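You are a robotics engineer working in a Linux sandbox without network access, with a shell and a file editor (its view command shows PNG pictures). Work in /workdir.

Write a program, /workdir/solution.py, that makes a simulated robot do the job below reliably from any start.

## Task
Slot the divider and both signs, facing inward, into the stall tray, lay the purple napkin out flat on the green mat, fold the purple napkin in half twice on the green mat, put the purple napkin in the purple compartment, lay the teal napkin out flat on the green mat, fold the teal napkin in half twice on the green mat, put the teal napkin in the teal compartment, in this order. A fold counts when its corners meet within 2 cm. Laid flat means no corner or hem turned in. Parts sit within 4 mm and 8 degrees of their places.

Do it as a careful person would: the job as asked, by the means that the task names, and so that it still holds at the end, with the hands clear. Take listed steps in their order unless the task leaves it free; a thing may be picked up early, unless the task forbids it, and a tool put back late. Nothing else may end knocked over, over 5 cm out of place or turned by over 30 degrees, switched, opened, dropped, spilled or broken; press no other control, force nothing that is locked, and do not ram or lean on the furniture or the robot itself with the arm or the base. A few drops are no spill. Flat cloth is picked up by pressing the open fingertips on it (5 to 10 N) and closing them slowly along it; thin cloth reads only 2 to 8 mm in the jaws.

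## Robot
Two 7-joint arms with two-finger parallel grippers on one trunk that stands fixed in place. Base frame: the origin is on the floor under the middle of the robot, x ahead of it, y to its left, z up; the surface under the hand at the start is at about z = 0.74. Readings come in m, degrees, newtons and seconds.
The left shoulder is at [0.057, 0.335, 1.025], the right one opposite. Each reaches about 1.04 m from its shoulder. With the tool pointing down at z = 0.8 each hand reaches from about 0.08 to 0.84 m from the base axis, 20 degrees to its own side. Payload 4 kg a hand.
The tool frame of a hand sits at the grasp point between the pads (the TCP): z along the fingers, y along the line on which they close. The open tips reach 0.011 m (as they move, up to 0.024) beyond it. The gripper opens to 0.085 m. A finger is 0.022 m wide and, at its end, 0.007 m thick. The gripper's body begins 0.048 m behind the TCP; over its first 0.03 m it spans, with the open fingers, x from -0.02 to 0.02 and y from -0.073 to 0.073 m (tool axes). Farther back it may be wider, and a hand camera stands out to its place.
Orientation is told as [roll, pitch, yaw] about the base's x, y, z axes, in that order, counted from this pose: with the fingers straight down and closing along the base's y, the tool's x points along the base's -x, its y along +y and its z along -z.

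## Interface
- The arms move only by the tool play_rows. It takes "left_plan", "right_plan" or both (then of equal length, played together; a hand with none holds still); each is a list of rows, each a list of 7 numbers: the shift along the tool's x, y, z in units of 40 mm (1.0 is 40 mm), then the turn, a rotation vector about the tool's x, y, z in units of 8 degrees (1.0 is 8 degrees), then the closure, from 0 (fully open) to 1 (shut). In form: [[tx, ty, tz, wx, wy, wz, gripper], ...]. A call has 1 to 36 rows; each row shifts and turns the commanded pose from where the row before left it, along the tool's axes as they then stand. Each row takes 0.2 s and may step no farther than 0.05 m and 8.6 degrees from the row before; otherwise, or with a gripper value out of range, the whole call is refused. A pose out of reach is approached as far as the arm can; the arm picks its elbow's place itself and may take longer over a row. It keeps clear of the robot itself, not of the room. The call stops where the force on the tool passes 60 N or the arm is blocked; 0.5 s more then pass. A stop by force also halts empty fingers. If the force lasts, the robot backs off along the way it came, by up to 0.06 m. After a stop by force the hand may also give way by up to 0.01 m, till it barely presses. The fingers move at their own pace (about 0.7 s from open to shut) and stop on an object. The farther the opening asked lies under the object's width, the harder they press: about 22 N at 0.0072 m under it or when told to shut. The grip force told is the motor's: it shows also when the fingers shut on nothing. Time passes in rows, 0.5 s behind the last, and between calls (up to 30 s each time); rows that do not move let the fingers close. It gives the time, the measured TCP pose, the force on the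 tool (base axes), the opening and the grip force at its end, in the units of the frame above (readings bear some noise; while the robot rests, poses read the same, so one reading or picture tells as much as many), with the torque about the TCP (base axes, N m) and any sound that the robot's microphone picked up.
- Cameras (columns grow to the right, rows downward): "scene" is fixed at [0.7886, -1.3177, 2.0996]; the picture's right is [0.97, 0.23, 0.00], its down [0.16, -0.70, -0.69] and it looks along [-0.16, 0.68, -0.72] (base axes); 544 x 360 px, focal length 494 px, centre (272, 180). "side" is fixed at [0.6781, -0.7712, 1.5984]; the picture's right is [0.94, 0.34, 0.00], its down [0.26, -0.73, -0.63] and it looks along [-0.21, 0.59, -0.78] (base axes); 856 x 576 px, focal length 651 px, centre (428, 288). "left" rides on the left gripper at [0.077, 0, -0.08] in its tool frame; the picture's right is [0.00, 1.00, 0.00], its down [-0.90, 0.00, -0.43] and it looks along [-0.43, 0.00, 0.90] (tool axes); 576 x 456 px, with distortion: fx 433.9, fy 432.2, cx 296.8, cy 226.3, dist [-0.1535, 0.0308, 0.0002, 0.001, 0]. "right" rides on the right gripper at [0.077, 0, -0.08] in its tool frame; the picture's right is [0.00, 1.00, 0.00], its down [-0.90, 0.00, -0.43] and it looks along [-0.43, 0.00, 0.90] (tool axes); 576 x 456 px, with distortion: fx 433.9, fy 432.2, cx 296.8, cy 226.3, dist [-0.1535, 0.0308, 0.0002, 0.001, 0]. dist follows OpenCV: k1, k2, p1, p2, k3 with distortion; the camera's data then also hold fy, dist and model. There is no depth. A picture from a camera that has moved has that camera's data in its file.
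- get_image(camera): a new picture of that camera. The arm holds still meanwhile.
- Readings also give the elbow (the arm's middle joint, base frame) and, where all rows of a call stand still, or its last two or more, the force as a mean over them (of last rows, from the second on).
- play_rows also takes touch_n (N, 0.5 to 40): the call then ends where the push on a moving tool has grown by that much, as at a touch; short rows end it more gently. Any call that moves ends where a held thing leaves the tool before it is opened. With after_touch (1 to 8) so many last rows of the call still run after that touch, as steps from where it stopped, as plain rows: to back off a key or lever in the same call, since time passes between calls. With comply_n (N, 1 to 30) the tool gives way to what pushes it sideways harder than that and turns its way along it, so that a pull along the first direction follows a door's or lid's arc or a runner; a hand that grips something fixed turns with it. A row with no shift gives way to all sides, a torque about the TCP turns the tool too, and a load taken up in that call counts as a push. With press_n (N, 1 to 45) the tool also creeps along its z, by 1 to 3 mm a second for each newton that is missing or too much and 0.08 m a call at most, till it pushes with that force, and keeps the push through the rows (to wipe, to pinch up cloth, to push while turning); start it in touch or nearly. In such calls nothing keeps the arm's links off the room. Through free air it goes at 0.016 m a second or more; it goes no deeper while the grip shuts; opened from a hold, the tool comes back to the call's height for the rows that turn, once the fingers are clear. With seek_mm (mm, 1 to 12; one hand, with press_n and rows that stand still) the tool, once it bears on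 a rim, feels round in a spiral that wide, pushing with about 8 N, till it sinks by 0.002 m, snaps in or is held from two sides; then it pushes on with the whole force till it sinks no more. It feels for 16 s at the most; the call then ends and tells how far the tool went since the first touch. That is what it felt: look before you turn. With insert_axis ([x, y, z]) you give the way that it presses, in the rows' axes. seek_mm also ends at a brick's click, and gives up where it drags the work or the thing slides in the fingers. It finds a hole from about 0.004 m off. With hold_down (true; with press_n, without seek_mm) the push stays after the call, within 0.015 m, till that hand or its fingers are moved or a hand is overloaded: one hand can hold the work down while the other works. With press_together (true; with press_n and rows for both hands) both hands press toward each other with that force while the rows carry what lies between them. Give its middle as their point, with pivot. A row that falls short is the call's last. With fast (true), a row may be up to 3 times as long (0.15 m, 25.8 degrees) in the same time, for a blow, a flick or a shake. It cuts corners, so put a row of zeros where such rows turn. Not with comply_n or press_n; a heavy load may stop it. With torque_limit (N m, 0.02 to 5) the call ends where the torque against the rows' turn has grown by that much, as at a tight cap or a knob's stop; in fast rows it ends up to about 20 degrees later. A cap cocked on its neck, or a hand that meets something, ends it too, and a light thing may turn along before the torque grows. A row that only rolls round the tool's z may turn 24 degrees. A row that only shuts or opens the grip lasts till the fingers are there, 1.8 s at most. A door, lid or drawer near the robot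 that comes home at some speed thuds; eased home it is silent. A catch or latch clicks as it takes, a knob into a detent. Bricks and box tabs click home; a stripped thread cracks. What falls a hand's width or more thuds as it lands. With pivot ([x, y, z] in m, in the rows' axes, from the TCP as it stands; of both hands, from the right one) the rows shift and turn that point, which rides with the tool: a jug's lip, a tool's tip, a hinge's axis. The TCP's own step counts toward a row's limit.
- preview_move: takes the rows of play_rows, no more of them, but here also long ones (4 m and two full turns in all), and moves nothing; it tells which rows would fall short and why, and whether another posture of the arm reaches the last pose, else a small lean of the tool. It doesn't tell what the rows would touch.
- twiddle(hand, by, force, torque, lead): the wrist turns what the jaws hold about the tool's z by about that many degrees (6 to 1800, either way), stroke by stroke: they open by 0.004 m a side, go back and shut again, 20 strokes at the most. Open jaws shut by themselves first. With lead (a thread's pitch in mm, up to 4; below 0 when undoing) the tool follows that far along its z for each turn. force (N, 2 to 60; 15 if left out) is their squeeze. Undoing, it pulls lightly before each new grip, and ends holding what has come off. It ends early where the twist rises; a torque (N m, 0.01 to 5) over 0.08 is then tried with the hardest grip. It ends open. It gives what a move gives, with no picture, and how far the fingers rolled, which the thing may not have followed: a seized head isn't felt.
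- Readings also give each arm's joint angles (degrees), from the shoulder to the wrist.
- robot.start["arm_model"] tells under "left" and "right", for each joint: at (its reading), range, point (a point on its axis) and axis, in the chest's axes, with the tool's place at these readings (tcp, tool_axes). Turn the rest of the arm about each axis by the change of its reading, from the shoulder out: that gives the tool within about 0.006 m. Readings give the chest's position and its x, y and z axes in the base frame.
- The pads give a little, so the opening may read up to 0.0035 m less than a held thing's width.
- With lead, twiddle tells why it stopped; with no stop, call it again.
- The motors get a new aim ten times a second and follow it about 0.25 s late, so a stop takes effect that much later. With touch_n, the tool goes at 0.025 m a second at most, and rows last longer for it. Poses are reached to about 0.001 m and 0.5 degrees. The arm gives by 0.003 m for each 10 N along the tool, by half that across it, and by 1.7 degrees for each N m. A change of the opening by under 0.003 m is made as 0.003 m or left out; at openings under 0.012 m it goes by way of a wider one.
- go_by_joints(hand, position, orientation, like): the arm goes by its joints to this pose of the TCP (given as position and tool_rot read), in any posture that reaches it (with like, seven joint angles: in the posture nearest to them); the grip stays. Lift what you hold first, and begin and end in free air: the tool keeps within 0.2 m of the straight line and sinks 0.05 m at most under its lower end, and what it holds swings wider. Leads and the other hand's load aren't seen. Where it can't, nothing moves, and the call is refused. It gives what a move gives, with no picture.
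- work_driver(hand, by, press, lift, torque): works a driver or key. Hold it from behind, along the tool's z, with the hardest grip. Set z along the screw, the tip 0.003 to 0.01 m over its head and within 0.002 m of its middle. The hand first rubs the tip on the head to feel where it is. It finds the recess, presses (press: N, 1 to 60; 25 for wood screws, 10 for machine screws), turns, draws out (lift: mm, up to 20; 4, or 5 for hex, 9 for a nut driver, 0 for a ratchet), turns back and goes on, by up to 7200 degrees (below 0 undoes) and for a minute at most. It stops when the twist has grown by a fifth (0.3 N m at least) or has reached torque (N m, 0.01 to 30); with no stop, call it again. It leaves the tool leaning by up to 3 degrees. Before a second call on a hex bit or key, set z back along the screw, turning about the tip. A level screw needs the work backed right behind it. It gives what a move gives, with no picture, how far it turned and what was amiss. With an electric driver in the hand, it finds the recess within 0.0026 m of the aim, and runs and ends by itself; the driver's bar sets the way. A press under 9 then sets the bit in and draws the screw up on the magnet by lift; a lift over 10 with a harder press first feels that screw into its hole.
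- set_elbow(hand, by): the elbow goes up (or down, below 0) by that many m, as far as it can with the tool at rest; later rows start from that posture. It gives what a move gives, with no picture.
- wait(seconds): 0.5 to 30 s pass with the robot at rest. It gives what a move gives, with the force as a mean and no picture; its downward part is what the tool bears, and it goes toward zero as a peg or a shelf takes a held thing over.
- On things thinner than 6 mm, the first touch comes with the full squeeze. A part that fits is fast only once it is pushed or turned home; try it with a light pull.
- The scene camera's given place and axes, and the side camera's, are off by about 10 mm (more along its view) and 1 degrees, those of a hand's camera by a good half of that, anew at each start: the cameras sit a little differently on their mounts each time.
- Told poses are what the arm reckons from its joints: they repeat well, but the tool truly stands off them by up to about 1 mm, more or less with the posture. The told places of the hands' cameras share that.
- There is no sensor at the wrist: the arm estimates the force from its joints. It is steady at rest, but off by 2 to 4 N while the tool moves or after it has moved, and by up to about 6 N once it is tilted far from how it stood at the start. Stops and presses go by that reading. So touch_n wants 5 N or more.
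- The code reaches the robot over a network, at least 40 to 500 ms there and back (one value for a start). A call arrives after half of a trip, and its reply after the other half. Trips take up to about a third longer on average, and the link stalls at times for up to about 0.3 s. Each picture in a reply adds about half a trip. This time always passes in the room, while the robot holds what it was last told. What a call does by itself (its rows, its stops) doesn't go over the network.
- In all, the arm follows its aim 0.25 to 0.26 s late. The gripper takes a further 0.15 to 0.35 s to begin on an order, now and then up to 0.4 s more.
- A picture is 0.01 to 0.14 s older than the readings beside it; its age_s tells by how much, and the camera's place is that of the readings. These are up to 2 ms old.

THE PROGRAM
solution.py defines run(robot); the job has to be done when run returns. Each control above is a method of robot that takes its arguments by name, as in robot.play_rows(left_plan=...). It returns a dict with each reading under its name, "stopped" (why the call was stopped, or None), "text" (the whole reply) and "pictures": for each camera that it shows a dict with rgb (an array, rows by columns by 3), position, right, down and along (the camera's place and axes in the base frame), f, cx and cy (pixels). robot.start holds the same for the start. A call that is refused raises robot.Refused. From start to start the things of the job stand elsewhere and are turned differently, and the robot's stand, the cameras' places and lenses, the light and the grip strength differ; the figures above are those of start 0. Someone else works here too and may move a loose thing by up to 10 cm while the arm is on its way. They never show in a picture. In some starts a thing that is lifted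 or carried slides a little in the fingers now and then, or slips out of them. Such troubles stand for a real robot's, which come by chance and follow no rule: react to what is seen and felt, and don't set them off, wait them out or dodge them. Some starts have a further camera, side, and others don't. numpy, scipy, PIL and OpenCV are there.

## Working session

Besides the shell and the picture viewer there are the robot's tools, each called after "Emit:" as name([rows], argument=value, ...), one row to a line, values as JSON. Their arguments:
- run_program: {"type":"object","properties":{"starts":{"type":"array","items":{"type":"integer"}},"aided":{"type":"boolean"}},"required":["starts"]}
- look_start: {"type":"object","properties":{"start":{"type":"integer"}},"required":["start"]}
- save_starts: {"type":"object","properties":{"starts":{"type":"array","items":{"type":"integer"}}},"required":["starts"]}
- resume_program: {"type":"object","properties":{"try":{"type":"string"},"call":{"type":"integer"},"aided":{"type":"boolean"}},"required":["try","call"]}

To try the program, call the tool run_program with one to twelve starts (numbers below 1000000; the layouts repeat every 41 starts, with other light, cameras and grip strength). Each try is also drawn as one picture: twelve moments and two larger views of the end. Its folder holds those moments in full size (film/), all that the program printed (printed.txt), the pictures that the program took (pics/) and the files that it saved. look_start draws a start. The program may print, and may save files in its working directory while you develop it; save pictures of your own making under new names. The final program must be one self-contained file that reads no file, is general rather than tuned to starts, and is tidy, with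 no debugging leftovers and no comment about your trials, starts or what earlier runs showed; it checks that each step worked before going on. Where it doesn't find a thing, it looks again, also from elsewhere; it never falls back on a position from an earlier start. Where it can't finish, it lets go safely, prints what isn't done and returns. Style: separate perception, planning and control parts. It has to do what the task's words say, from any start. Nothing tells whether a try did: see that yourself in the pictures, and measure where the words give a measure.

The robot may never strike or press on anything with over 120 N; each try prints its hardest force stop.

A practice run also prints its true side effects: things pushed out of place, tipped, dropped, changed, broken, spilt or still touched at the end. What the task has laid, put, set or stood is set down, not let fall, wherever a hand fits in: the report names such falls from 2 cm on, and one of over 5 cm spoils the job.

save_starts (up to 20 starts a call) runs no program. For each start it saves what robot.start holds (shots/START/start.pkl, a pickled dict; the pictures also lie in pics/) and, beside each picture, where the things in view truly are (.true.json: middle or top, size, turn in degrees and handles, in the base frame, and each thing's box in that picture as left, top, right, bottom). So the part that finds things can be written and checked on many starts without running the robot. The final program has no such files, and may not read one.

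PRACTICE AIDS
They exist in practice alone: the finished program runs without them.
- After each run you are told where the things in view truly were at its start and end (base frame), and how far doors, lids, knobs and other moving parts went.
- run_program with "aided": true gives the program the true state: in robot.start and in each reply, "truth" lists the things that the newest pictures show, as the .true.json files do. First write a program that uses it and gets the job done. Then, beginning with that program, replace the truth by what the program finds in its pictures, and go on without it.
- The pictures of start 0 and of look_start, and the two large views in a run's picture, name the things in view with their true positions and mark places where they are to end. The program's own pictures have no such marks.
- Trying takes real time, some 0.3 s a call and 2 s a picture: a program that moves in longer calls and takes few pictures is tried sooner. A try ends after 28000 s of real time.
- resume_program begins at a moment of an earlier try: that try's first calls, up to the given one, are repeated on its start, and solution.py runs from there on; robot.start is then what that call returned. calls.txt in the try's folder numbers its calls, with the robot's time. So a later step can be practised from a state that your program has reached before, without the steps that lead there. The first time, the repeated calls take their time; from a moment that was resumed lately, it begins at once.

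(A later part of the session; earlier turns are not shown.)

```bash
cd /workdir && cat src/e_job.py src/z_dev.py var.py build.sh last.sh
```

```text
# ======================================================================================
# The job
# ======================================================================================

WORK_AREA = Place(0.5, 0.05)
WORK_SPAN = (1.0, 1.7)
CARRY_HEIGHT = 0.83


class Bench:
    """The robot at the table, with what it last saw of the things on it."""

    def __init__(self, robot):
        self.arms, self.cameras = Arms(robot), Cameras(robot)
        self.mat, self.tray, self.block = WORK_AREA, None, None
        self.divided = False

    def set_up(self):
        self.mat = find_mat(self.cameras.picture("scene"), WORK_AREA, WORK_SPAN) or WORK_AREA
        for hand in sorted(HANDS, key=lambda h: -SIDE[h] * self.arms.pose(h).point[1]):
            self.arms.reset_posture(hand, rest_pose(hand, self.mat))
        for hand in HANDS:
            self._calibrate(hand)

    def _calibrate(self, hand):
        for _ in range(2):
            self.mat, _ = self.locate("mat", hand, self.mat, find_mat, lambda _, rough: rough, 270.0, 0.48)
            middle, pictures = self.mat.at(0.0, 0.04 * SIDE[hand], 1.0), []
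            poses = [Pose(middle, yaw, UPRIGHT, FULL_OPENING) for yaw in (270.0, 180.0, 90.0)]
            for pose in poses + [Pose(self.mat.at(0.0, -0.06, 0.86), 90.0, UPRIGHT, FULL_OPENING)]:
                self.arms.go(hand, pose, pose)
                pictures.append(self.cameras.picture(hand))
            found = calibrate(pictures[:-1], pictures[-1], self.mat, self.arms.width(hand))
            if found:
                self.cameras.mounts[hand], self.mat = found
                self.cameras.casts[hand] = colour_cast(pictures[1], self.mat)
                return
        raise Trouble(f"the {hand} camera's pictures of the mat do not agree")

    def rest(self, *hands):
        for hand in hands:
            pose = rest_pose(hand, self.mat).opened(0.0 if self.arms.holds(hand) else FULL_OPENING)
            if np.linalg.norm(self.arms.pose(hand).point - pose.point) > 0.05:
                self.arms.travel({hand: pose})

    def look(self, hand, target, yaw, distance):
        """A picture from above the target, with the other hand out of the way; None if out of reach."""
        pose = view_pose(hand, target, distance, yaw, 0.0 if self.arms.holds(hand) else FULL_OPENING)
        if pose is None:
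            return None
        self.rest(*(other for other in HANDS if other != hand))
        self.arms.travel({hand: pose})
        return self.cameras.picture(hand)

    def locate(self, name, hand, guess, find, fit, yaw, distance, aside=0.0):
        """A thing's exact place and a picture of it. Follows it if it has been moved, and searches if it is lost."""
        for lead in self._leads(guess, find):
            for attempt in range(3):
                picture = self.look(hand, lead.at(aside), lead.yaw + yaw, distance + 0.02 * attempt)
                rough = picture and find(picture, lead, (0.7, 0.7))
                if not rough:
                    break
                place = rough.distance(lead) < 0.03 and fit(picture, rough)
                if place:
                    return place, picture
                lead = rough
        raise Trouble(f"the {name} is not to be found")

    def _leads(self, guess, find):
        """Rough places: the last known one, then what the fixed cameras show, then what the hands see from high up."""
        if guess:
            yield guess
        for name in self.cameras.fixed:
            yield from filter(None, [find(self.cameras.picture(name), WORK_AREA, WORK_SPAN)])
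        for spot in search_spots(guess or self.mat):
            hand = "left" if spot.y > 0.1 else "right"
            picture = self.look(hand, spot.at(), 270.0, 0.5)
            yield from filter(None, [picture and find(picture, spot, (0.9, 0.9))])

    def locate_tray(self, hand):
        self.tray, picture = self.locate("tray", hand, self.tray, find_tray, partial(fit_tray, divided=self.divided),
                                         PART_YAW[hand], 0.34, aside=0.08)
        return picture

    def locate_block(self, hand):
        self.block, _ = self.locate("block of parts", hand, self.block, find_block, fit_block, PART_YAW[hand], 0.33)


class Fitter:
    """Takes the divider and the signs from the block to their seats in the tray."""

    def __init__(self, bench):
        self.bench, self.arms, self.cameras = bench, bench.arms, bench.cameras

    def fit(self, part):
        bench = self.bench
        if bench.block is None:
            bench.locate_tray("right")
            bench.locate_block("right")
        grip = self._take(part)
        for _ in range(4):
            if (self._slot_divider if part is DIVIDER else self._slot_sign)(grip):
                break
            self.arms.shift([grip.hand], 0.04 * Z, step=0.01)
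            self._check_held(grip)
            bench.locate_tray(grip.hand)
        else:
            raise Trouble(f"the {part.name} does not go into its slot")
        self._release(grip)
        bench.divided = True
        self._check_seat(grip)

    def _take(self, part):
        bench, arms = self.bench, self.arms
        for _ in range(4):
            hand = choose_grip(part, bench.block, bench.tray).hand
            bench.locate_tray(hand)
            bench.locate_block(hand)
            grip = choose_grip(part, bench.block, bench.tray)
            if grip.hand != hand:
                continue
            pose = grip.pose(bench.block, part.stand, opening=PART_OPENING)
            arms.travel({hand: pose.moved(0.05 * Z)})
            picture = self.cameras.picture(hand)
            if not still_there(picture, block_marks(picture, bench.block), bench.block):
                continue
            arms.go(hand, pose.moved(0.028 * Z))
            if not arms.go(hand, pose, step=0.005, touch_n=10):
                arms.go(hand, pose)
                arms.stay([hand], opening=0.0)
                arms.stay([hand], 2)
                if arms.holds(hand) and arms.width(hand) < part.size[0] + 0.003:
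                    arms.shift([hand], 0.02 * Z, step=0.007)
                    self.cameras.loads[hand] = grip.in_tool(part.corners)
                    return grip
                arms.stay([hand], opening=PART_OPENING)
            arms.shift([hand], 0.05 * Z, step=0.015)
        raise Trouble(f"the {part.name} cannot be gripped")

    def _hover(self, grip, foot, tilt=0.0):
        """Bring the part's foot to this point over the tray; tells whether the tray is still there."""
        tray = self.bench.tray
        pose = grip.pose(tray, foot, tilt)
        self.arms.travel({grip.hand: pose}, height=grip.pose(tray, (0.0, 0.0, CARRY_HEIGHT)).point[2])
        self.arms.go(grip.hand, pose)
        self._check_held(grip)
        picture = self.cameras.picture(grip.hand)
        return still_there(picture, felt_marks(picture, tray, self.bench.divided), tray)

    def _check_held(self, grip):
        if not self.arms.holds(grip.hand):
            raise Dropped(f"the {grip.part.name} has slipped out of the fingers")

    def _lower(self, grip, foot, tilt=0.0, force=8):
        """Go down by feel; gives how far short of that foot point the part has stopped."""
        pose = grip.pose(self.bench.tray, foot, tilt)
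        self._check_held(grip)
        self.arms.go(grip.hand, pose, step=0.004, touch_n=force)
        self._check_held(grip)
        return self.arms.pose(grip.hand).point[2] - pose.point[2]

    def _slot_divider(self, grip):
        """Tilted, one lower corner goes into its channel first; the other follows once it is clear of its wall."""
        x, tilt, tray = DIVIDER.seat[0], 3.5, self.bench.tray
        if not self._hover(grip, (x, -0.002, TRAY_RIM + 0.025), tilt):
            return False
        short = self._lower(grip, (x, -0.002, TRAY_RIM - 0.002), tilt)
        if short > 0.002:
            grip = replace(grip, slid=short + 0.003)
        self.arms.go(grip.hand, *(grip.pose(tray, (x, y, TRAY_RIM - 0.002), tilt) for y in (-0.002, 0.002)), step=0.004)
        if self._lower(grip, (x, 0.002, TRAY_RIM - 0.011), tilt, force=10) > 0.003:
            return False
        self.arms.go(grip.hand, grip.pose(tray, (x, 0.001, TRAY_RIM - 0.012)), step=0.004)
        return self._lower(grip, (x, 0.0005, TRAY_FLOOR - 0.005), force=12) < 0.012

    def _slot_sign(self, grip):
        x, y, z = grip.part.seat
        if not self._hover(grip, (x, y, TRAY_RIM + 0.02)):
            return False
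        if self._lower(grip, (x, y, z - 0.004)) < 0.014:
            return True
        before = self.arms.pose(grip.hand)
        self.arms.stay([grip.hand], 2, press_n=10, seek_mm=4, insert_axis=(before.axes.T @ -Z).tolist())
        self._check_held(grip)
        return before.point[2] - self.arms.pose(grip.hand).point[2] > 0.007

    def _release(self, grip):
        self.arms.stay([grip.hand], 1, opening=0.02)
        self.arms.stay([grip.hand], 1)
        self.arms.shift([grip.hand], 0.06 * Z, step=0.02)
        del self.cameras.loads[grip.hand]

    def _check_seat(self, grip):
        bench, part = self.bench, grip.part
        for _ in range(2):
            picture = bench.locate_tray(grip.hand)
            offset = divider_rise(picture, bench.tray) if part is DIVIDER else sign_offset(picture, bench.tray, part.seat)
            if offset is not None and np.abs(offset).max() < 0.006:
                return
        raise Trouble(f"the {part.name} is not seen in its seat")


class Folder:
    """Lays one napkin out, folds it twice and puts it away."""

    def __init__(self, bench, colour):
        self.bench, self.arms, self.cameras, self.colour = bench, bench.arms, bench.cameras, colour
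        self.napkin = self.packet = None

    # ---- Laying out

    def lay_out(self):
        for _ in range(6):
            self._look_at_napkin()
            drag = next_drag(self.napkin, fold_place(self.bench.mat))
            if drag is None:
                return
            self.arms.travel({"left": drag.start.moved(0.04 * Z)})
            if self._undisturbed("left"):
                self.arms.press_on_table({"left": drag.start}, 8.5)
                self.arms.drag("left", drag.end, 8.5)
                self.arms.shift(["left"], 0.06 * Z)
                shift = drag.end.tips - drag.start.tips
                self.napkin = Place(self.napkin.x + shift[0], self.napkin.y + shift[1], self.bench.mat.yaw)
        raise Trouble(f"the {self.colour} napkin does not come to lie on the mat")

    def _find(self, picture, around, span):
        return find_napkin(picture, self.colour, self.bench.tray, around, span)

    def _look_at_napkin(self):
        self.napkin, picture = self.bench.locate(f"{self.colour} napkin", "left", self.napkin, self._find,
                                                 partial(fit_napkin, colour=self.colour), 270.0, 0.42)
        if hem_stray(picture, self.colour, self.napkin) > 0.012:
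            raise Trouble(f"the {self.colour} napkin does not lie flat")

    def _undisturbed(self, hand):
        return still_there(self.cameras.picture(hand), hem_marks(self.colour), self.napkin)

    # ---- Folding

    def fold_once(self):
        pinches = self._pinch_middle_line()
        goal = fold_place(self.bench.mat)
        start, way = goal.at(-0.13), self.napkin.axes[:, 0]
        self._lay_down({hand: fold_path(pinch, SIDE[hand] * PINCH_SPREAD * self.napkin.axes[:, 1], start, way, pinch.yaw, 22)
                        for hand, pinch in pinches.items()})
        self._look_at_packet(goal.shifted(0.05))
        self._check_packet((NAPKIN / 2, NAPKIN))

    def _pinch_middle_line(self):
        arms = self.arms
        for _ in range(3):
            spots = {hand: self.napkin.at(0.0, SIDE[hand] * PINCH_SPREAD) for hand in HANDS}
            yaws = {hand: self.napkin.yaw + 180 + 90 * SIDE[hand] for hand in HANDS}
            for hand in HANDS:
                arms.travel({hand: Pose(spots[hand] + [0, 0.03 * SIDE[hand], 0.19], yaws[hand], UPRIGHT, FULL_OPENING)})
                spots[hand] = midline_point(self.cameras.picture(hand), self.colour, self.napkin, SIDE[hand] * PINCH_SPREAD)
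            pinches = {hand: Pose.tips_at(spots[hand], yaws[hand], opening=FIRST_PINCH[0]) for hand in HANDS}
            arms.move({hand: [pose.moved(0.04 * Z)] for hand, pose in pinches.items()})
            if all(self._undisturbed(hand) for hand in HANDS):
                break
            self.lay_out()
        else:
            raise Trouble(f"the {self.colour} napkin does not stay in place")
        for opening in FIRST_PINCH:
            pinches = {hand: Pose.tips_at(spots[hand], yaws[hand], opening=opening) for hand in HANDS}
            arms.press_on_table(pinches, 12)
            arms.pinch(HANDS, 12, pace=FULL_OPENING)
            if all(arms.holds(hand) for hand in HANDS):
                return pinches
            arms.stay(HANDS, opening=CLOTH_RELEASE)
            arms.shift(HANDS, 0.035 * Z, step=0.02)
        raise Trouble(f"the {self.colour} napkin cannot be pinched up")

    def fold_twice(self):
        place, mat = self.packet.place, self.bench.mat
        x = self.packet.span_x(0.0)[0] + 0.055
        y = np.mean(self.packet.span_y(x - 0.025)) + SECOND_BIAS
        pinch = Pose.tips_at(place.at(x, y), place.yaw + 180, opening=SECOND_PINCH)
        self._pinch(pinch, pace=0.012)
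        self._lay_down({"right": fold_path(pinch, np.zeros(3), mat.at(0.03, 0.17), -mat.axes[:, 1], mat.yaw + 180, 30)})
        self._look_at_packet(mat.shifted(0.04, -0.01))
        self._check_packet((NAPKIN / 2, NAPKIN / 2))

    def _pinch(self, pose, pace):
        self.arms.travel({"right": pose.moved(0.04 * Z)})
        self.arms.press_on_table({"right": pose}, 10)
        self.arms.pinch(["right"], 10, pace)
        if not self.arms.holds("right"):
            raise Trouble(f"the folded {self.colour} napkin cannot be pinched up")

    def _lay_down(self, paths):
        """Play each hand's stages together, checking the hold until the fingers open."""
        for stage, step in enumerate((0.015, 0.02, 0.012, 0.007, 0.03)[:len(paths["right"])]):
            self.arms.move({hand: path[stage] for hand, path in paths.items()}, step=step)
            if stage < 2 and not all(self.arms.holds(hand) for hand in paths):
                raise Dropped(f"the {self.colour} napkin has slipped out of the fingers")

    def _look_at_packet(self, around):
        for _ in range(3):
            picture = self.bench.look("right", around.at(), 180.0, 0.31)
            self.packet = packet_on_mat(picture, self.colour, self.bench.tray, around)
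            if self.packet.whole:
                return
            around = Place(*self.packet.middle[:2], around.yaw)
        raise Trouble(f"the folded {self.colour} napkin cannot be made out")

    def _check_packet(self, size):
        spans = np.array([np.ptp(self.packet.span_x(0.0)), np.ptp(self.packet.span_y(-0.03))])
        if np.any(spans > np.array(size) + 0.015) or np.any(spans < np.array(size) - 0.04):
            raise Trouble(f"the {self.colour} napkin's corners do not meet")

    # ---- Putting away

    def put_away(self):
        bench = self.bench
        bench.locate_tray("right")
        self._look_at_packet(self.packet.place)
        place = self.packet.place
        x = self.packet.span_x(0.03)[0] + 0.062
        pinch = Pose.tips_at(place.at(x, self.packet.span_y(x)[0] + STOW_INSET), place.yaw + 180, opening=0.04)
        self._pinch(pinch, pace=0.006)
        self._lay_down({"right": stow_path(pinch, bench.tray, self.colour)})
        picture = bench.look("right", bench.tray.at(COMPARTMENT_X[self.colour]), 180.0, 0.3)
        if packet_in_tray(picture, self.colour, bench.tray).area < 0.008:
            raise Trouble(f"the {self.colour} napkin is not seen in its compartment")


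FIRST_PINCH = (0.030, 0.056, 0.085)
SECOND_PINCH = 0.057
SECOND_BIAS = 0.001
STOW_INSET = 0.008


def let_go(bench):
    """Set down whatever is held by feel, open the fingers and take the hands clear."""
    arms = bench.arms
    for hand in HANDS:
        if arms.holds(hand):
            arms.shift([hand], (TABLE + 0.03 - arms.pose(hand).point[2]) * Z, step=0.005, touch_n=6)
            arms.stay([hand], opening=PART_OPENING)
    bench.rest(*HANDS)


def run(robot):
    bench = Bench(robot)
    fitter = Fitter(bench)
    steps = [("find the things on the table", bench.set_up)]
    steps += [(f"slot the {part.name} into the tray", partial(fitter.fit, part)) for part in (DIVIDER, *SIGNS)]
    for colour in COMPARTMENT_X:
        folder = Folder(bench, colour)
        steps += [(f"lay the {colour} napkin out on the mat", folder.lay_out),
                  (f"fold the {colour} napkin in half", folder.fold_once),
                  (f"fold the {colour} napkin in half again", folder.fold_twice),
                  (f"put the {colour} napkin in its compartment", folder.put_away)]
    try:
        while steps:
            steps[0][1]()
            steps.pop(0)
    except (Trouble, robot.Refused) as trouble:
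        print(f"Stopped: {trouble}. Not done: {'; '.join(name for name, _ in steps)}.")
    try:
        let_go(bench)
    except (Trouble, robot.Refused) as trouble:
        print(f"The hands are not clear: {trouble}.")

# ---------------- development hook ----------------
import os, pickle, traceback, inspect, time
np.set_printoptions(suppress=True, precision=1, linewidth=200)
class D: r=None; last={}; truth=[]; n=0; start=0; pic=None; tag=''; seen={}
def log(*a):
    with open('log.txt','a') as f: f.write('[%3.0f] '%D.last.get('clock',0)+' '.join(str(x) for x in a)+'\n')
class Proxy:
    def __init__(s,r): s.r=r; s.start=r.start; s.Refused=r.Refused; D.last=r.start; s.note(r.start)
    def note(s,o):
        if 'clock' in o: D.last=o
        if o.get('truth'):
            for t in o['truth']: D.seen[t['name']]=[]
            for t in o['truth']: D.seen[t['name']].append(t)
    def __getattr__(s,k):
        def f(**kw):
            o=getattr(s.r,k)(**kw); s.note(o); D.n+=1
            if k=='get_image':
                c=kw['camera']; who=[fr.function for fr in inspect.stack(0)[2:7]]; who=[w for w in who if w not in('w','f','g','locate','look','<genexpr>')][0].strip('_')
                D.pic='%03d_%s_%s'%(D.n,c[0:2],who); d=dict(o['pictures'][c])
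                pickle.dump((d,o.get('truth'),{x:D.last[x] for x in D.last if x not in('pictures','truth','text','arm_model')},D.bench.cameras.mounts.get(c),D.bench.cameras.casts.get(c),D.tag),open(D.pic+'.pkl','wb')); cv2.imwrite(D.pic+'.png',d['rgb'][...,::-1])
            elif o['stopped'] and 'changed by' not in o['stopped']: log('   stop',D.n,o['stopped'][:70])
            if 'out of reach' in o['text']: log('   REACH',D.n,[fr.function for fr in inspect.stack(0)[3:6]])
            return o
        return f
def true(name,near=None):
    t=D.seen.get(name)
    if t: return t[0] if near is None else min(t,key=lambda t:np.linalg.norm(np.array(t['centre'][:2])-near[:2]))
def true_place(name):
    if name=='block':
        sg=[t for t in D.seen.get('stall sign',[]) if abs(t['foot_top_z'][0]-0.746)<0.002 and t['tilt']<5]
        if not sg: return None
        t=max(sg,key=lambda t:t['centre'][1]); return Place(*t['centre'][:2],t['yaw']+90).shifted(0.022,-0.048)
    t=true(name)
    if not t: return None
    if 'napkin' in name:
        k=np.array(t['own_corners'])[:,:2]; d=k[3]-k[0]+k[2]-k[1]; return Place(*k.mean(0),np.degrees(np.arctan2(d[1],d[0])))
    return Place(*t.get('centre',t.get('top'))[:2],(t['yaw']+180)%180-90)
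def perr(p,t): return None if p is None else 'n/a' if t is None else np.array([(p.x-t.x)*1000,(p.y-t.y)*1000,p.yaw-t.yaw])
def wrap(name,after,cls=None):
    g=getattr(cls,name) if cls else globals()[name]
    def w(*a,**k):
        r=g(*a,**k); o=after(r,*a,**k); return r if o is None else o[0]
    setattr(cls,name,w) if cls else globals().__setitem__(name,w)
def watch(fn,name,tol,quiet):
    def after(r,*a,**k):
        n=name or (k.get('colour') or [x for x in a if isinstance(x,str)][0])+' napkin'; t=true_place(n); e=perr(r,t)
        bad=r is None or (t is not None and np.hypot(*e[:2])>tol)
        if bad or not quiet: log('  ',fn,D.pic[:6],e,'BAD' if bad else '')
        if bad and HELP and t is not None and not quiet: return (t,)
    wrap(fn,after)
def corners(c):
    t=true(c+' napkin')
    if not t: return ''
    k=np.array(t['own_corners']); Dm=np.linalg.norm(k[:,None]-k[None],axis=2)*1000; d=np.sort(Dm[np.triu_indices(4,1)])
    return ' '.join('(%d,%d,%d)'%(*((p[:2]-k[:,:2].mean(0))*1000),p[2]*1000-740) for p in k)+' top %d open %.2f'%(t['top_z']*1000-740,t['lies_open'])+' GAP %d'%(d[-1] if d[-1]<200 else d[1])
def hooks():
    watch('find_mat','green mat',60,1); watch('find_tray','stall tray',50,1); watch('find_block','block',50,1); watch('find_napkin',None,50,1)
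    watch('fit_tray','stall tray',3,0); watch('fit_block','block',3,0); watch('fit_napkin',None,6,0)
    wrap('calibrate',lambda r,*a:log('cal',r and (r[0][:3]*1000,np.degrees(r[0][3:]),perr(r[1],true_place('green mat')))))
    for fn in('sign_offset','divider_rise','hem_stray'):
        wrap(fn,lambda r,*a,fn=fn:(log('  ',fn,D.pic[:6],None if r is None else np.round(r*1000,1)),((np.zeros(2) if fn!='hem_stray' else 0,) if HELP else None))[1])
    for fn in('still_there',):
        wrap(fn,lambda r,*a,fn=fn:None if r else log('  ',fn,D.pic[:6],'NO'))
    wrap('midline_point',lambda r,p,c,n,y:log('   mid',true_place(c+' napkin') and np.round(true_place(c+' napkin').to_own(r)[0]*1000,1)))
    wrap('_lower',lambda r,s,g,foot,*a,**k:log('   lower to %.0f short %.1f'%(foot[2]*1000,r*1000),D.last[g.hand+'_wrist_force']),Fitter)
    def held(r,s,g,foot,*a):
        t=true('plywood divider' if g.part is DIVIDER else 'stall sign',s.arms.pose(g.hand).point); T=true_place('stall tray')
        if t and T: log('   over',g.hand,g.lean,(T.to_own(np.array(t['centre']))-foot-Z*g.part.size[2]/2)*1000,'tilt',t['tilt'])
    wrap('_hover',held,Fitter)
    def seat(r,s,part):
        T=true_place('stall tray'); t=true('plywood divider' if part is DIVIDER else 'stall sign',s.bench.tray.at(*part.seat))
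        if t and T: log('SEAT',part.name,(T.to_own(np.array(t['centre']))-part.seat-Z*part.size[2]/2)*1000,t['yaw'],t['tilt'])
    wrap('fit',seat,Fitter)
    wrap('pinch',lambda r,s,h,*a,**k:log('   pinch',[s.width(x) for x in h]),Arms)
    for fn in('lay_out','fold_once','fold_twice','put_away'):
        def make(fn):
            g=getattr(Folder,fn)
            def w(s):
                D.tag=s.colour+' '+fn
                try: g(s)
                finally: log(fn.upper(),s.colour,corners(s.colour),*(('span',np.array([np.ptp(s.packet.span_x(0.0)),np.ptp(s.packet.span_y(-0.03))])*1000,'yaw %.1f'%s.packet.place.yaw) if s.packet and 'fold' in fn else ()))
            setattr(Folder,fn,w)
        make(fn)
    wrap('packet_in_tray',lambda r,*a:log('   in tray area',round(r.area,4)))
    wrap('__init__',lambda r,s,robot:setattr(D,'bench',s),Bench)
_run=run
def run(robot):
    hooks(); t=time.time(); D.start=int(os.getcwd().split('start')[-1].split('_')[0])
    try: variant(robot); _run(Proxy(robot))
    except Exception: log(traceback.format_exc()[-900:])
    log('END real %.0f'%(time.time()-t))
HELP=True
def variant(robot): pass
cd /workdir; cat src/[a-e]_*.py > solution.py
[ "$1" = dev ] && cat src/z_dev.py ${2:-var.py} >> solution.py
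python -m pyflakes solution.py 2>/dev/null; python -c "import solution"
n=$(ls runs | tail -1 | cut -c1-3); date
for d in $(ls -d runs/${n}_* | sort -V); do echo == $d; cut -c1-220 $d/log.txt | grep -Ev "${1:-^(turn|slide|touch|jump)}" | sed 's/d01,12,23,30,02,13//'; done
```

```bash
cd /workdir && ./build.sh dev && tail -3 solution.py
```

```text
    log('END real %.0f'%(time.time()-t))
HELP=True
def variant(robot): pass
```

Emit:
run_program(starts=[1,2,3,4,5,6,7,8,13,15,16,18], aided=true)

```text
start 1: the program ran to its end; ended at 460 s after 216 calls; force stops 0; side effects: none; picture: runs/024_start1/film.png
truly, at the start (base frame, m): plywood divider middle [0.662, -0.141, 0.767], turned -115.0 degrees; stall sign middle [0.643, -0.079, 0.776], turned -115.0 degrees; stall sign middle [0.602, -0.166, 0.776], turned -115.0 degrees; purple napkin middle [0.37, 0.29, 0.74], its own corners [[0.23, 0.43, 0.74], [0.23, 0.15, 0.74], [0.51, 0.15, 0.74], [0.51, 0.43, 0.74]], 100% lying open; green mat top [0.4, -0.035, 0.74], turned -90.0 degrees; purple compartment top [0.33, -0.37, 0.745], turned -90.0 degrees; teal napkin middle [0.67, 0.29, 0.74], its own corners [[0.53, 0.43, 0.74], [0.53, 0.15, 0.74], [0.81, 0.15, 0.74], [0.81, 0.43, 0.74]], 100% lying open; teal compartment top [0.521, -0.37, 0.745], turned -90.0 degrees; sign block middle [0.642, -0.132, 0.75], turned -115.0 degrees; stall tray middle [0.435, -0.37, 0.757], turned -90.0 degrees
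truly, at the end (base frame, m): plywood divider middle [0.427, -0.369, 0.767], turned -90.0 degrees; stall sign middle [0.63, -0.321, 0.79], turned -90.0 degrees; stall sign middle [0.63, -0.417, 0.79], turned -90.0 degrees; purple napkin middle [0.333, -0.373, 0.749], its own corners [[0.267, -0.313, 0.746], [0.271, -0.312, 0.745], [0.27, -0.308, 0.746], [0.269, -0.311, 0.746]], 22% lying open; green mat top [0.4, -0.035, 0.74], turned -90.0 degrees; purple compartment top [0.331, -0.369, 0.745], turned -90.0 degrees; teal napkin middle [0.524, -0.373, 0.749], its own corners [[0.456, -0.315, 0.747], [0.454, -0.315, 0.745], [0.453, -0.309, 0.745], [0.458, -0.316, 0.747]], 23% lying open; teal compartment top [0.522, -0.369, 0.745], turned -90.0 degrees; stall tray middle [0.436, -0.369, 0.757], turned -90.0 degrees

start 2: the program ran to its end; ended at 458 s after 235 calls; force stops 0; side effects: none; picture: runs/024_start2/film.png
truly, at the start (base frame, m): plywood divider middle [0.657, -0.111, 0.767], turned -81.0 degrees; stall sign middle [0.606, -0.07, 0.776], turned -81.0 degrees; stall sign middle [0.62, -0.165, 0.776], turned -81.0 degrees; purple napkin middle [0.37, 0.29, 0.74], its own corners [[0.23, 0.43, 0.74], [0.23, 0.15, 0.74], [0.51, 0.15, 0.74], [0.51, 0.43, 0.74]], 100% lying open; green mat top [0.4, -0.035, 0.74], turned -90.0 degrees; purple compartment top [0.331, -0.37, 0.745], turned -90.0 degrees; teal napkin middle [0.67, 0.29, 0.74], its own corners [[0.53, 0.43, 0.74], [0.53, 0.15, 0.74], [0.81, 0.15, 0.74], [0.81, 0.43, 0.74]], 100% lying open; teal compartment top [0.522, -0.37, 0.745], turned -90.0 degrees; stall tray middle [0.435, -0.37, 0.757], turned -90.0 degrees; sign block middle [0.635, -0.115, 0.75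], turned -81.0 degrees
truly, at the end (base frame, m): plywood divider middle [0.425, -0.368, 0.767], turned -90.0 degrees; stall sign middle [0.628, -0.32, 0.79], turned -90.0 degrees; stall sign middle [0.628, -0.416, 0.79], turned -90.0 degrees; purple napkin middle [0.332, -0.372, 0.749], its own corners [[0.258, -0.324, 0.746], [0.263, -0.309, 0.745], [0.264, -0.306, 0.745], [0.27, -0.313, 0.746]], 23% lying open; purple compartment top [0.33, -0.367, 0.745], turned -90.0 degrees; teal napkin middle [0.523, -0.37, 0.748], its own corners [[0.45, -0.312, 0.747], [0.455, -0.312, 0.745], [0.455, -0.309, 0.746], [0.455, -0.308, 0.746]], 24% lying open; teal compartment top [0.521, -0.368, 0.745], turned -90.0 degrees; stall tray middle [0.434, -0.367, 0.757], turned -90.0 degrees

start 3: the program ran to its end; ended at 126 s after 71 calls; force stops 0; side effects: none; picture: runs/024_start3/film.png
truly, at the start (base frame, m): plywood divider middle [0.665, -0.106, 0.767], turned -82.0 degrees; stall sign middle [0.614, -0.065, 0.776], turned -82.0 degrees; stall sign middle [0.628, -0.16, 0.776], turned -82.0 degrees; purple napkin middle [0.37, 0.29, 0.74], its own corners [[0.23, 0.43, 0.74], [0.23, 0.15, 0.74], [0.51, 0.15, 0.74], [0.51, 0.43, 0.74]], 100% lying open; green mat top [0.4, -0.035, 0.74], turned -90.0 degrees; purple compartment top [0.331, -0.37, 0.745], turned -90.0 degrees; teal napkin middle [0.67, 0.29, 0.74], its own corners [[0.53, 0.43, 0.74], [0.53, 0.15, 0.74], [0.81, 0.15, 0.74], [0.81, 0.43, 0.74]], 100% lying open; teal compartment top [0.522, -0.37, 0.745], turned -90.0 degrees; stall tray middle [0.435, -0.37, 0.757], turned -90.0 degrees; sign block middle [0.643, -0.109, 0.75], turned -82.0 degrees
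truly, at the end (base frame, m): plywood divider middle [0.425, -0.368, 0.767], turned -90.0 degrees; stall sign middle [0.614, -0.065, 0.776], turned -82.0 degrees; stall sign middle [0.591, -0.166, 0.753], turned -80.0 degrees; purple napkin middle [0.37, 0.29, 0.74], its own corners [[0.23, 0.43, 0.74], [0.23, 0.15, 0.74], [0.51, 0.15, 0.74], [0.51, 0.43, 0.74]], 100% lying open; green mat top [0.4, -0.035, 0.74], turned -90.0 degrees; purple compartment top [0.329, -0.368, 0.745], turned -90.0 degrees; teal napkin middle [0.67, 0.29, 0.74], its own corners [[0.53, 0.43, 0.74], [0.53, 0.15, 0.74], [0.81, 0.15, 0.74], [0.81, 0.43, 0.74]], 100% lying open; teal compartment top [0.52, -0.368, 0.745], turned -90.0 degrees; stall tray middle [0.434, -0.368, 0.757], turned -90.0 degrees
Stopped: the first sign has slipped out of the fingers. Not done: slot the first sign into the tray; slot the second sign into the tray; lay the purple napkin out on the mat; fold the purple napkin in half; fold the purple napkin in half again; put the purple napkin in its compartment; lay the teal napkin out on the mat; fold the teal napkin in half; fold the teal napkin in half again; put the teal napkin in its compartment.

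start 4: the program ran to its end; ended at 467 s after 225 calls; force stops 0; side effects: none; picture: runs/024_start4/film.png
truly, at the start (base frame, m): plywood divider middle [0.662, 0.003, 0.767], turned -88.0 degrees; stall sign middle [0.617, 0.05, 0.776], turned -88.0 degrees; stall sign middle [0.619, -0.046, 0.776], turned -88.0 degrees; purple napkin middle [0.37, 0.39, 0.74], its own corners [[0.23, 0.53, 0.74], [0.23, 0.25, 0.74], [0.51, 0.25, 0.74], [0.51, 0.53, 0.74]], 100% lying open; green mat top [0.4, 0.065, 0.74], turned -90.0 degrees; purple compartment top [0.33, -0.27, 0.745], turned -90.0 degrees; teal napkin middle [0.67, 0.39, 0.74], its own corners [[0.53, 0.53, 0.74], [0.53, 0.25, 0.74], [0.81, 0.25, 0.74], [0.81, 0.53, 0.74]], 100% lying open; teal compartment top [0.521, -0.27, 0.745], turned -90.0 degrees; sign block middle [0.64, 0.003, 0.75], turned -88.0 degrees; stall tray middle [0.435, -0.27, 0.757], turned -90.0 degrees
truly, at the end (base frame, m): plywood divider middle [0.423, -0.268, 0.767], turned -90.0 degrees; stall sign middle [0.626, -0.219, 0.79], turned -90.0 degrees; stall sign middle [0.626, -0.315, 0.79], turned -90.0 degrees; purple napkin middle [0.329, -0.267, 0.75], its own corners [[0.262, -0.206, 0.746], [0.258, -0.211, 0.745], [0.259, -0.203, 0.746], [0.262, -0.206, 0.746]], 24% lying open; green mat top [0.4, 0.065, 0.74], turned -90.0 degrees; purple compartment top [0.328, -0.268, 0.745], turned -90.0 degrees; teal napkin middle [0.519, -0.256, 0.757], its own corners [[0.451, -0.209, 0.746], [0.463, -0.204, 0.745], [0.474, -0.176, 0.765], [0.482, -0.179, 0.761]], 24% lying open; teal compartment top [0.519, -0.267, 0.745], turned -90.0 degrees; stall tray middle [0.432, -0.268, 0.757],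 turned -90.0 degrees

start 5: the program ran to its end; ended at 429 s after 216 calls; force stops 0; side effects: none; picture: runs/024_start5/film.png
truly, at the start (base frame, m): plywood divider middle [0.711, -0.045, 0.767], turned -85.0 degrees; stall sign middle [0.663, -0.002, 0.776], turned -85.0 degrees; stall sign middle [0.671, -0.097, 0.776], turned -85.0 degrees; purple napkin middle [0.42, 0.34, 0.74], its own corners [[0.28, 0.48, 0.74], [0.28, 0.2, 0.74], [0.56, 0.2, 0.74], [0.56, 0.48, 0.74]], 100% lying open; green mat top [0.45, 0.015, 0.74], turned -90.0 degrees; purple compartment top [0.38, -0.32, 0.745], turned -90.0 degrees; teal napkin middle [0.72, 0.34, 0.74], its own corners [[0.58, 0.48, 0.74], [0.58, 0.2, 0.74], [0.86, 0.2, 0.74], [0.86, 0.48, 0.74]], 100% lying open; teal compartment top [0.571, -0.32, 0.745], turned -90.0 degrees; sign block middle [0.689, -0.047, 0.75], turned -85.0 degrees; stall tray middle [0.485, -0.32, 0.757], turned -90.0 degrees
truly, at the end (base frame, m): plywood divider middle [0.477, -0.317, 0.767], turned -90.0 degrees; stall sign middle [0.68, -0.271, 0.79], turned -90.0 degrees; stall sign middle [0.68, -0.367, 0.79], turned -90.0 degrees; purple napkin middle [0.389, -0.312, 0.752], its own corners [[0.332, -0.251, 0.747], [0.328, -0.252, 0.746], [0.327, -0.235, 0.749], [0.345, -0.232, 0.749]], 24% lying open; green mat top [0.45, 0.015, 0.74], turned -90.0 degrees; purple compartment top [0.381, -0.317, 0.745], turned -90.0 degrees; teal napkin middle [0.576, -0.317, 0.75], its own corners [[0.512, -0.252, 0.746], [0.512, -0.252, 0.745], [0.512, -0.247, 0.746], [0.514, -0.252, 0.746]], 24% lying open; teal compartment top [0.572, -0.318, 0.745], turned -90.0 degrees; stall tray middle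 [0.486, -0.318, 0.757], turned -90.0 degrees

start 6: the program ran to its end; ended at 420 s after 217 calls; force stops 0; side effects: none; picture: runs/024_start6/film.png
truly, at the start (base frame, m): plywood divider middle [0.662, -0.104, 0.767], turned -91.0 degrees; stall sign middle [0.619, -0.055, 0.776], turned -91.0 degrees; stall sign middle [0.617, -0.151, 0.776], turned -91.0 degrees; purple napkin middle [0.37, 0.29, 0.74], its own corners [[0.23, 0.43, 0.74], [0.23, 0.15, 0.74], [0.51, 0.15, 0.74], [0.51, 0.43, 0.74]], 100% lying open; green mat top [0.4, -0.035, 0.74], turned -90.0 degrees; purple compartment top [0.331, -0.37, 0.745], turned -90.0 degrees; teal napkin middle [0.67, 0.29, 0.74], its own corners [[0.53, 0.43, 0.74], [0.53, 0.15, 0.74], [0.81, 0.15, 0.74], [0.81, 0.43, 0.74]], 100% lying open; teal compartment top [0.522, -0.37, 0.745], turned -90.0 degrees; stall tray middle [0.435, -0.37, 0.757], turned -90.0 degrees; sign block middle [0.64, -0.103, 0.75], turned -91.0 degrees
truly, at the end (base frame, m): plywood divider middle [0.425, -0.369, 0.767], turned -90.0 degrees; stall sign middle [0.627, -0.319, 0.79], turned -90.0 degrees; stall sign middle [0.627, -0.416, 0.79], turned -90.0 degrees; purple napkin middle [0.329, -0.367, 0.751], its own corners [[0.255, -0.314, 0.747], [0.266, -0.308, 0.745], [0.264, -0.304, 0.746], [0.265, -0.305, 0.746]], 24% lying open; green mat top [0.4, -0.035, 0.74], turned -90.0 degrees; purple compartment top [0.329, -0.368, 0.745], turned -90.0 degrees; teal napkin middle [0.52, -0.368, 0.751], its own corners [[0.455, -0.306, 0.747], [0.446, -0.314, 0.745], [0.457, -0.3, 0.746], [0.456, -0.307, 0.746]], 23% lying open; teal compartment top [0.52, -0.368, 0.745], turned -90.0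 degrees; stall tray middle [0.433, -0.368, 0.757], turned -90.0 degrees

start 7: the program ran to its end; ended at 445 s after 203 calls; force stops 0; side effects: none; picture: runs/024_start7/film.png
truly, at the start (base frame, m): plywood divider middle [0.657, -0.096, 0.767], turned -82.0 degrees; stall sign middle [0.607, -0.054, 0.776], turned -82.0 degrees; stall sign middle [0.62, -0.149, 0.776], turned -82.0 degrees; purple napkin middle [0.37, 0.29, 0.74], its own corners [[0.23, 0.43, 0.74], [0.23, 0.15, 0.74], [0.51, 0.15, 0.74], [0.51, 0.43, 0.74]], 100% lying open; green mat top [0.4, -0.035, 0.74], turned -90.0 degrees; purple compartment top [0.33, -0.37, 0.745], turned -90.0 degrees; teal napkin middle [0.67, 0.29, 0.74], its own corners [[0.53, 0.43, 0.74], [0.53, 0.15, 0.74], [0.81, 0.15, 0.74], [0.81, 0.43, 0.74]], 100% lying open; teal compartment top [0.521, -0.37, 0.745], turned -90.0 degrees; sign block middle [0.635, -0.099, 0.75], turned -82.0 degrees; stall tray middle [0.435, -0.37, 0.757], turned -90.0 degrees
truly, at the end (base frame, m): plywood divider middle [0.417, -0.37, 0.767], turned -89.0 degrees; stall sign middle [0.619, -0.317, 0.79], turned -89.0 degrees; stall sign middle [0.621, -0.414, 0.79], turned -89.0 degrees; purple napkin middle [0.322, -0.37, 0.75], its own corners [[0.254, -0.311, 0.746], [0.247, -0.322, 0.745], [0.26, -0.301, 0.745], [0.254, -0.312, 0.746]], 23% lying open; green mat top [0.4, -0.035, 0.74], turned -90.0 degrees; purple compartment top [0.322, -0.371, 0.745], turned -89.0 degrees; teal napkin middle [0.431, -0.031, 0.759], its own corners [[0.351, -0.015, 0.74], [0.406, 0.004, 0.756], [0.381, 0.0, 0.743], [0.456, 0.083, 0.742]], 23% lying open; teal compartment top [0.513, -0.368,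 0.745], turned -89.0 degrees; stall tray middle [0.426, -0.369, 0.757], turned -89.0 degrees
Stopped: the teal napkin's corners do not meet. Not done: fold the teal napkin in half again; put the teal napkin in its compartment.

start 8: the program ran to its end; ended at 372 s after 202 calls; force stops 0; side effects: none; picture: runs/024_start8/film.png
truly, at the start (base frame, m): plywood divider middle [0.715, -0.056, 0.767], turned -96.0 degrees; stall sign middle [0.676, -0.003, 0.776], turned -96.0 degrees; stall sign middle [0.666, -0.099, 0.776], turned -96.0 degrees; purple napkin middle [0.42, 0.34, 0.74], its own corners [[0.28, 0.48, 0.74], [0.28, 0.2, 0.74], [0.56, 0.2, 0.74], [0.56, 0.48, 0.74]], 100% lying open; green mat top [0.45, 0.015, 0.74], turned -90.0 degrees; purple compartment top [0.381, -0.32, 0.745], turned -90.0 degrees; teal napkin middle [0.72, 0.34, 0.74], its own corners [[0.58, 0.48, 0.74], [0.58, 0.2, 0.74], [0.86, 0.2, 0.74], [0.86, 0.48, 0.74]], 100% lying open; teal compartment top [0.572, -0.32, 0.745], turned -90.0 degrees; stall tray middle [0.485, -0.32, 0.757], turned -90.0 degrees; sign block middle [0.693, -0.054, 0.75], turned -96.0 degrees
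truly, at the end (base frame, m): plywood divider middle [0.476, -0.318, 0.767], turned -90.0 degrees; stall sign middle [0.679, -0.271, 0.79], turned -90.0 degrees; stall sign middle [0.679, -0.366, 0.79], turned -90.0 degrees; purple napkin middle [0.383, -0.311, 0.752], its own corners [[0.306, -0.271, 0.747], [0.331, -0.257, 0.745], [0.319, -0.236, 0.746], [0.352, -0.226, 0.749]], 25% lying open; green mat top [0.45, 0.015, 0.74], turned -90.0 degrees; purple compartment top [0.38, -0.318, 0.745], turned -90.0 degrees; teal napkin middle [0.487, 0.007, 0.756], its own corners [[0.402, 0.036, 0.74], [0.456, 0.055, 0.742], [0.442, 0.07, 0.74], [0.474, 0.069, 0.742]], 22% lying open; teal compartment top [0.571, -0.318, 0.745], turned -90.0 degrees; stall tray middle [0.485, -0.318, 0.757], turned -90.0 degrees
Stopped: the teal napkin's corners do not meet. Not done: fold the teal napkin in half again; put the teal napkin in its compartment.

start 13: the program ran to its end; ended at 84 s after 46 calls; force stops 0; side effects: none; picture: runs/024_start13/film.png
truly, at the start (base frame, m): plywood divider middle [0.667, -0.008, 0.767], turned -96.0 degrees; stall sign middle [0.628, 0.044, 0.776], turned -96.0 degrees; stall sign middle [0.619, -0.051, 0.776], turned -96.0 degrees; purple napkin middle [0.37, 0.39, 0.74], its own corners [[0.23, 0.53, 0.74], [0.23, 0.25, 0.74], [0.51, 0.25, 0.74], [0.51, 0.53, 0.74]], 100% lying open; green mat top [0.4, 0.065, 0.74], turned -90.0 degrees; purple compartment top [0.33, -0.27, 0.745], turned -90.0 degrees; teal napkin middle [0.67, 0.39, 0.74], its own corners [[0.53, 0.53, 0.74], [0.53, 0.25, 0.74], [0.81, 0.25, 0.74], [0.81, 0.53, 0.74]], 100% lying open; teal compartment top [0.521, -0.27, 0.745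], turned -90.0 degrees; stall tray middle [0.435, -0.27, 0.757], turned -90.0 degrees; sign block middle [0.645, -0.006, 0.75], turned -96.0 degrees
truly, at the end (base frame, m): plywood divider middle [0.667, -0.008, 0.767], turned -95.0 degrees; stall sign middle [0.628, 0.044, 0.776], turned -96.0 degrees; stall sign middle [0.619, -0.051, 0.776], turned -95.0 degrees; purple napkin middle [0.37, 0.39, 0.74], its own corners [[0.23, 0.53, 0.74], [0.23, 0.25, 0.74], [0.51, 0.25, 0.74], [0.51, 0.53, 0.74]], 100% lying open; green mat top [0.4, 0.065, 0.74], turned -90.0 degrees; purple compartment top [0.33, -0.27, 0.745], turned -90.0 degrees; teal napkin middle [0.67, 0.39, 0.74], its own corners [[0.53, 0.53, 0.74], [0.53, 0.25, 0.74], [0.81, 0.25, 0.74], [0.81, 0.53, 0.74]], 100% lying open; teal compartment top [0.521, -0.27, 0.745], turned -90.0 degrees; stall tray middle [0.435, -0.27, 0.757], turned -90.0 degrees
Stopped: the divider has slipped out of the fingers. Not done: slot the divider into the tray; slot the first sign into the tray; slot the second sign into the tray; lay the purple napkin out on the mat; fold the purple napkin in half; fold the purple napkin in half again; put the purple napkin in its compartment; lay the teal napkin out on the mat; fold the teal napkin in half; fold the teal napkin in half again; put the teal napkin in its compartment.

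start 15: the program ran to its end; ended at 250 s after 140 calls; force stops 0; side effects: none; picture: runs/024_start15/film.png
truly, at the start (base frame, m): plywood divider middle [0.663, -0.05, 0.767], turned -104.0 degrees; stall sign middle [0.631, 0.007, 0.776], turned -104.0 degrees; stall sign middle [0.609, -0.087, 0.776], turned -104.0 degrees; purple napkin middle [0.37, 0.34, 0.74], its own corners [[0.23, 0.48, 0.74], [0.23, 0.2, 0.74], [0.51, 0.2, 0.74], [0.51, 0.48, 0.74]], 100% lying open; green mat top [0.4, 0.015, 0.74], turned -90.0 degrees; purple compartment top [0.331, -0.32, 0.745], turned -90.0 degrees; teal napkin middle [0.67, 0.34, 0.74], its own corners [[0.53, 0.48, 0.74], [0.53, 0.2, 0.74], [0.81, 0.2, 0.74], [0.81, 0.48, 0.74]], 100% lying open; teal compartment top [0.522, -0.32, 0.745], turned -90.0 degrees; sign block middle [0.641, -0.045, 0.75], turned -104.0 degrees; stall tray middle [0.435, -0.32, 0.757], turned -90.0 degrees
truly, at the end (base frame, m): plywood divider middle [0.426, -0.314, 0.767], turned -90.0 degrees; stall sign middle [0.629, -0.265, 0.79], turned -90.0 degrees; stall sign middle [0.629, -0.361, 0.79], turned -90.0 degrees; purple napkin middle [0.44, 0.009, 0.755], its own corners [[0.352, 0.031, 0.74], [0.422, 0.059, 0.741], [0.414, 0.051, 0.74], [0.462, 0.073, 0.74]], 23% lying open; green mat top [0.4, 0.015, 0.74], turned -90.0 degrees; purple compartment top [0.33, -0.313, 0.745], turned -90.0 degrees; teal napkin middle [0.67, 0.34, 0.74], its own corners [[0.53, 0.48, 0.74], [0.53, 0.2, 0.74], [0.81, 0.2, 0.74], [0.81, 0.48, 0.74]], 100% lying open; teal compartment top [0.521, -0.313, 0.745], turned -90.0 degrees; stall tray middle [0.435, -0.313, 0.757], turned -90.0 degrees
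Stopped: the purple napkin's corners do not meet. Not done: fold the purple napkin in half again; put the purple napkin in its compartment; lay the teal napkin out on the mat; fold the teal napkin in half; fold the teal napkin in half again; put the teal napkin in its compartment.

start 16: the program ran to its end; ended at 446 s after 227 calls; force stops 0; side effects: none; picture: runs/024_start16/film.png
truly, at the start (base frame, m): plywood divider middle [0.712, -0.095, 0.767], turned -90.0 degrees; stall sign middle [0.668, -0.047, 0.776], turned -90.0 degrees; stall sign middle [0.668, -0.143, 0.776], turned -90.0 degrees; purple napkin middle [0.42, 0.29, 0.74], its own corners [[0.28, 0.43, 0.74], [0.28, 0.15, 0.74], [0.56, 0.15, 0.74], [0.56, 0.43, 0.74]], 100% lying open; green mat top [0.45, -0.035, 0.74], turned -90.0 degrees; purple compartment top [0.38, -0.37, 0.745], turned -90.0 degrees; teal napkin middle [0.72, 0.29, 0.74], its own corners [[0.58, 0.43, 0.74], [0.58, 0.15, 0.74], [0.86, 0.15, 0.74], [0.86, 0.43, 0.74]], 100% lying open; teal compartment top [0.571, -0.37, 0.745], turned -90.0 degrees; sign block middle [0.69, -0.095, 0.75], turned -90.0 degrees; stall tray middle [0.485, -0.37, 0.757], turned -90.0 degrees
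truly, at the end (base frame, m): plywood divider middle [0.473, -0.369, 0.767], turned -90.0 degrees; stall sign middle [0.676, -0.321, 0.79], turned -90.0 degrees; stall sign middle [0.676, -0.416, 0.79], turned -90.0 degrees; purple napkin middle [0.383, -0.368, 0.749], its own corners [[0.307, -0.314, 0.747], [0.314, -0.308, 0.745], [0.311, -0.309, 0.745], [0.312, -0.31, 0.746]], 24% lying open; green mat top [0.45, -0.035, 0.74], turned -90.0 degrees; purple compartment top [0.378, -0.369, 0.745], turned -90.0 degrees; teal napkin middle [0.578, -0.361, 0.756], its own corners [[0.49, -0.353, 0.745], [0.53, -0.322, 0.745], [0.528, -0.283, 0.746], [0.522, -0.281, 0.747]], 23% lying open; teal compartment top [0.569, -0.369, 0.745], turned -90.0 degrees; stall tray middle [0.483, -0.369, 0.757], turned -90.0 degrees

start 18: the program ran to its end; ended at 442 s after 221 calls; force stops 0; side effects: none; picture: runs/024_start18/film.png
truly, at the start (base frame, m): plywood divider middle [0.712, 0.155, 0.767], turned -90.0 degrees; stall sign middle [0.668, 0.203, 0.776], turned -90.0 degrees; stall sign middle [0.668, 0.107, 0.776], turned -90.0 degrees; purple napkin middle [0.42, 0.54, 0.74], its own corners [[0.28, 0.68, 0.74], [0.28, 0.4, 0.74], [0.56, 0.4, 0.74], [0.56, 0.68, 0.74]], 100% lying open; green mat top [0.45, 0.215, 0.74], turned -90.0 degrees; purple compartment top [0.381, -0.12, 0.745], turned -90.0 degrees; teal napkin middle [0.72, 0.54, 0.74], its own corners [[0.58, 0.68, 0.74], [0.58, 0.4, 0.74], [0.86, 0.4, 0.74], [0.86, 0.68, 0.74]], 100% lying open; teal compartment top [0.572, -0.12, 0.745], turned -90.0 degrees; stall tray middle [0.485, -0.12, 0.757], turned -90.0 degrees
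truly, at the end (base frame, m): plywood divider middle [0.476, -0.117, 0.767], turned -90.0 degrees; stall sign middle [0.679, -0.069, 0.79], turned -90.0 degrees; stall sign middle [0.679, -0.166, 0.79], turned -90.0 degrees; purple napkin middle [0.385, -0.121, 0.749], its own corners [[0.319, -0.063, 0.747], [0.319, -0.056, 0.745], [0.324, -0.049, 0.747], [0.327, -0.059, 0.747]], 23% lying open; green mat top [0.45, 0.215, 0.74], turned -90.0 degrees; purple compartment top [0.38, -0.116, 0.745], turned -90.0 degrees; teal napkin middle [0.572, -0.12, 0.75], its own corners [[0.505, -0.059, 0.747], [0.5, -0.065, 0.745], [0.503, -0.054, 0.746], [0.509, -0.058, 0.746]], 23% lying open; teal compartment top [0.571, -0.117, 0.745], turned -90.0 degrees
```

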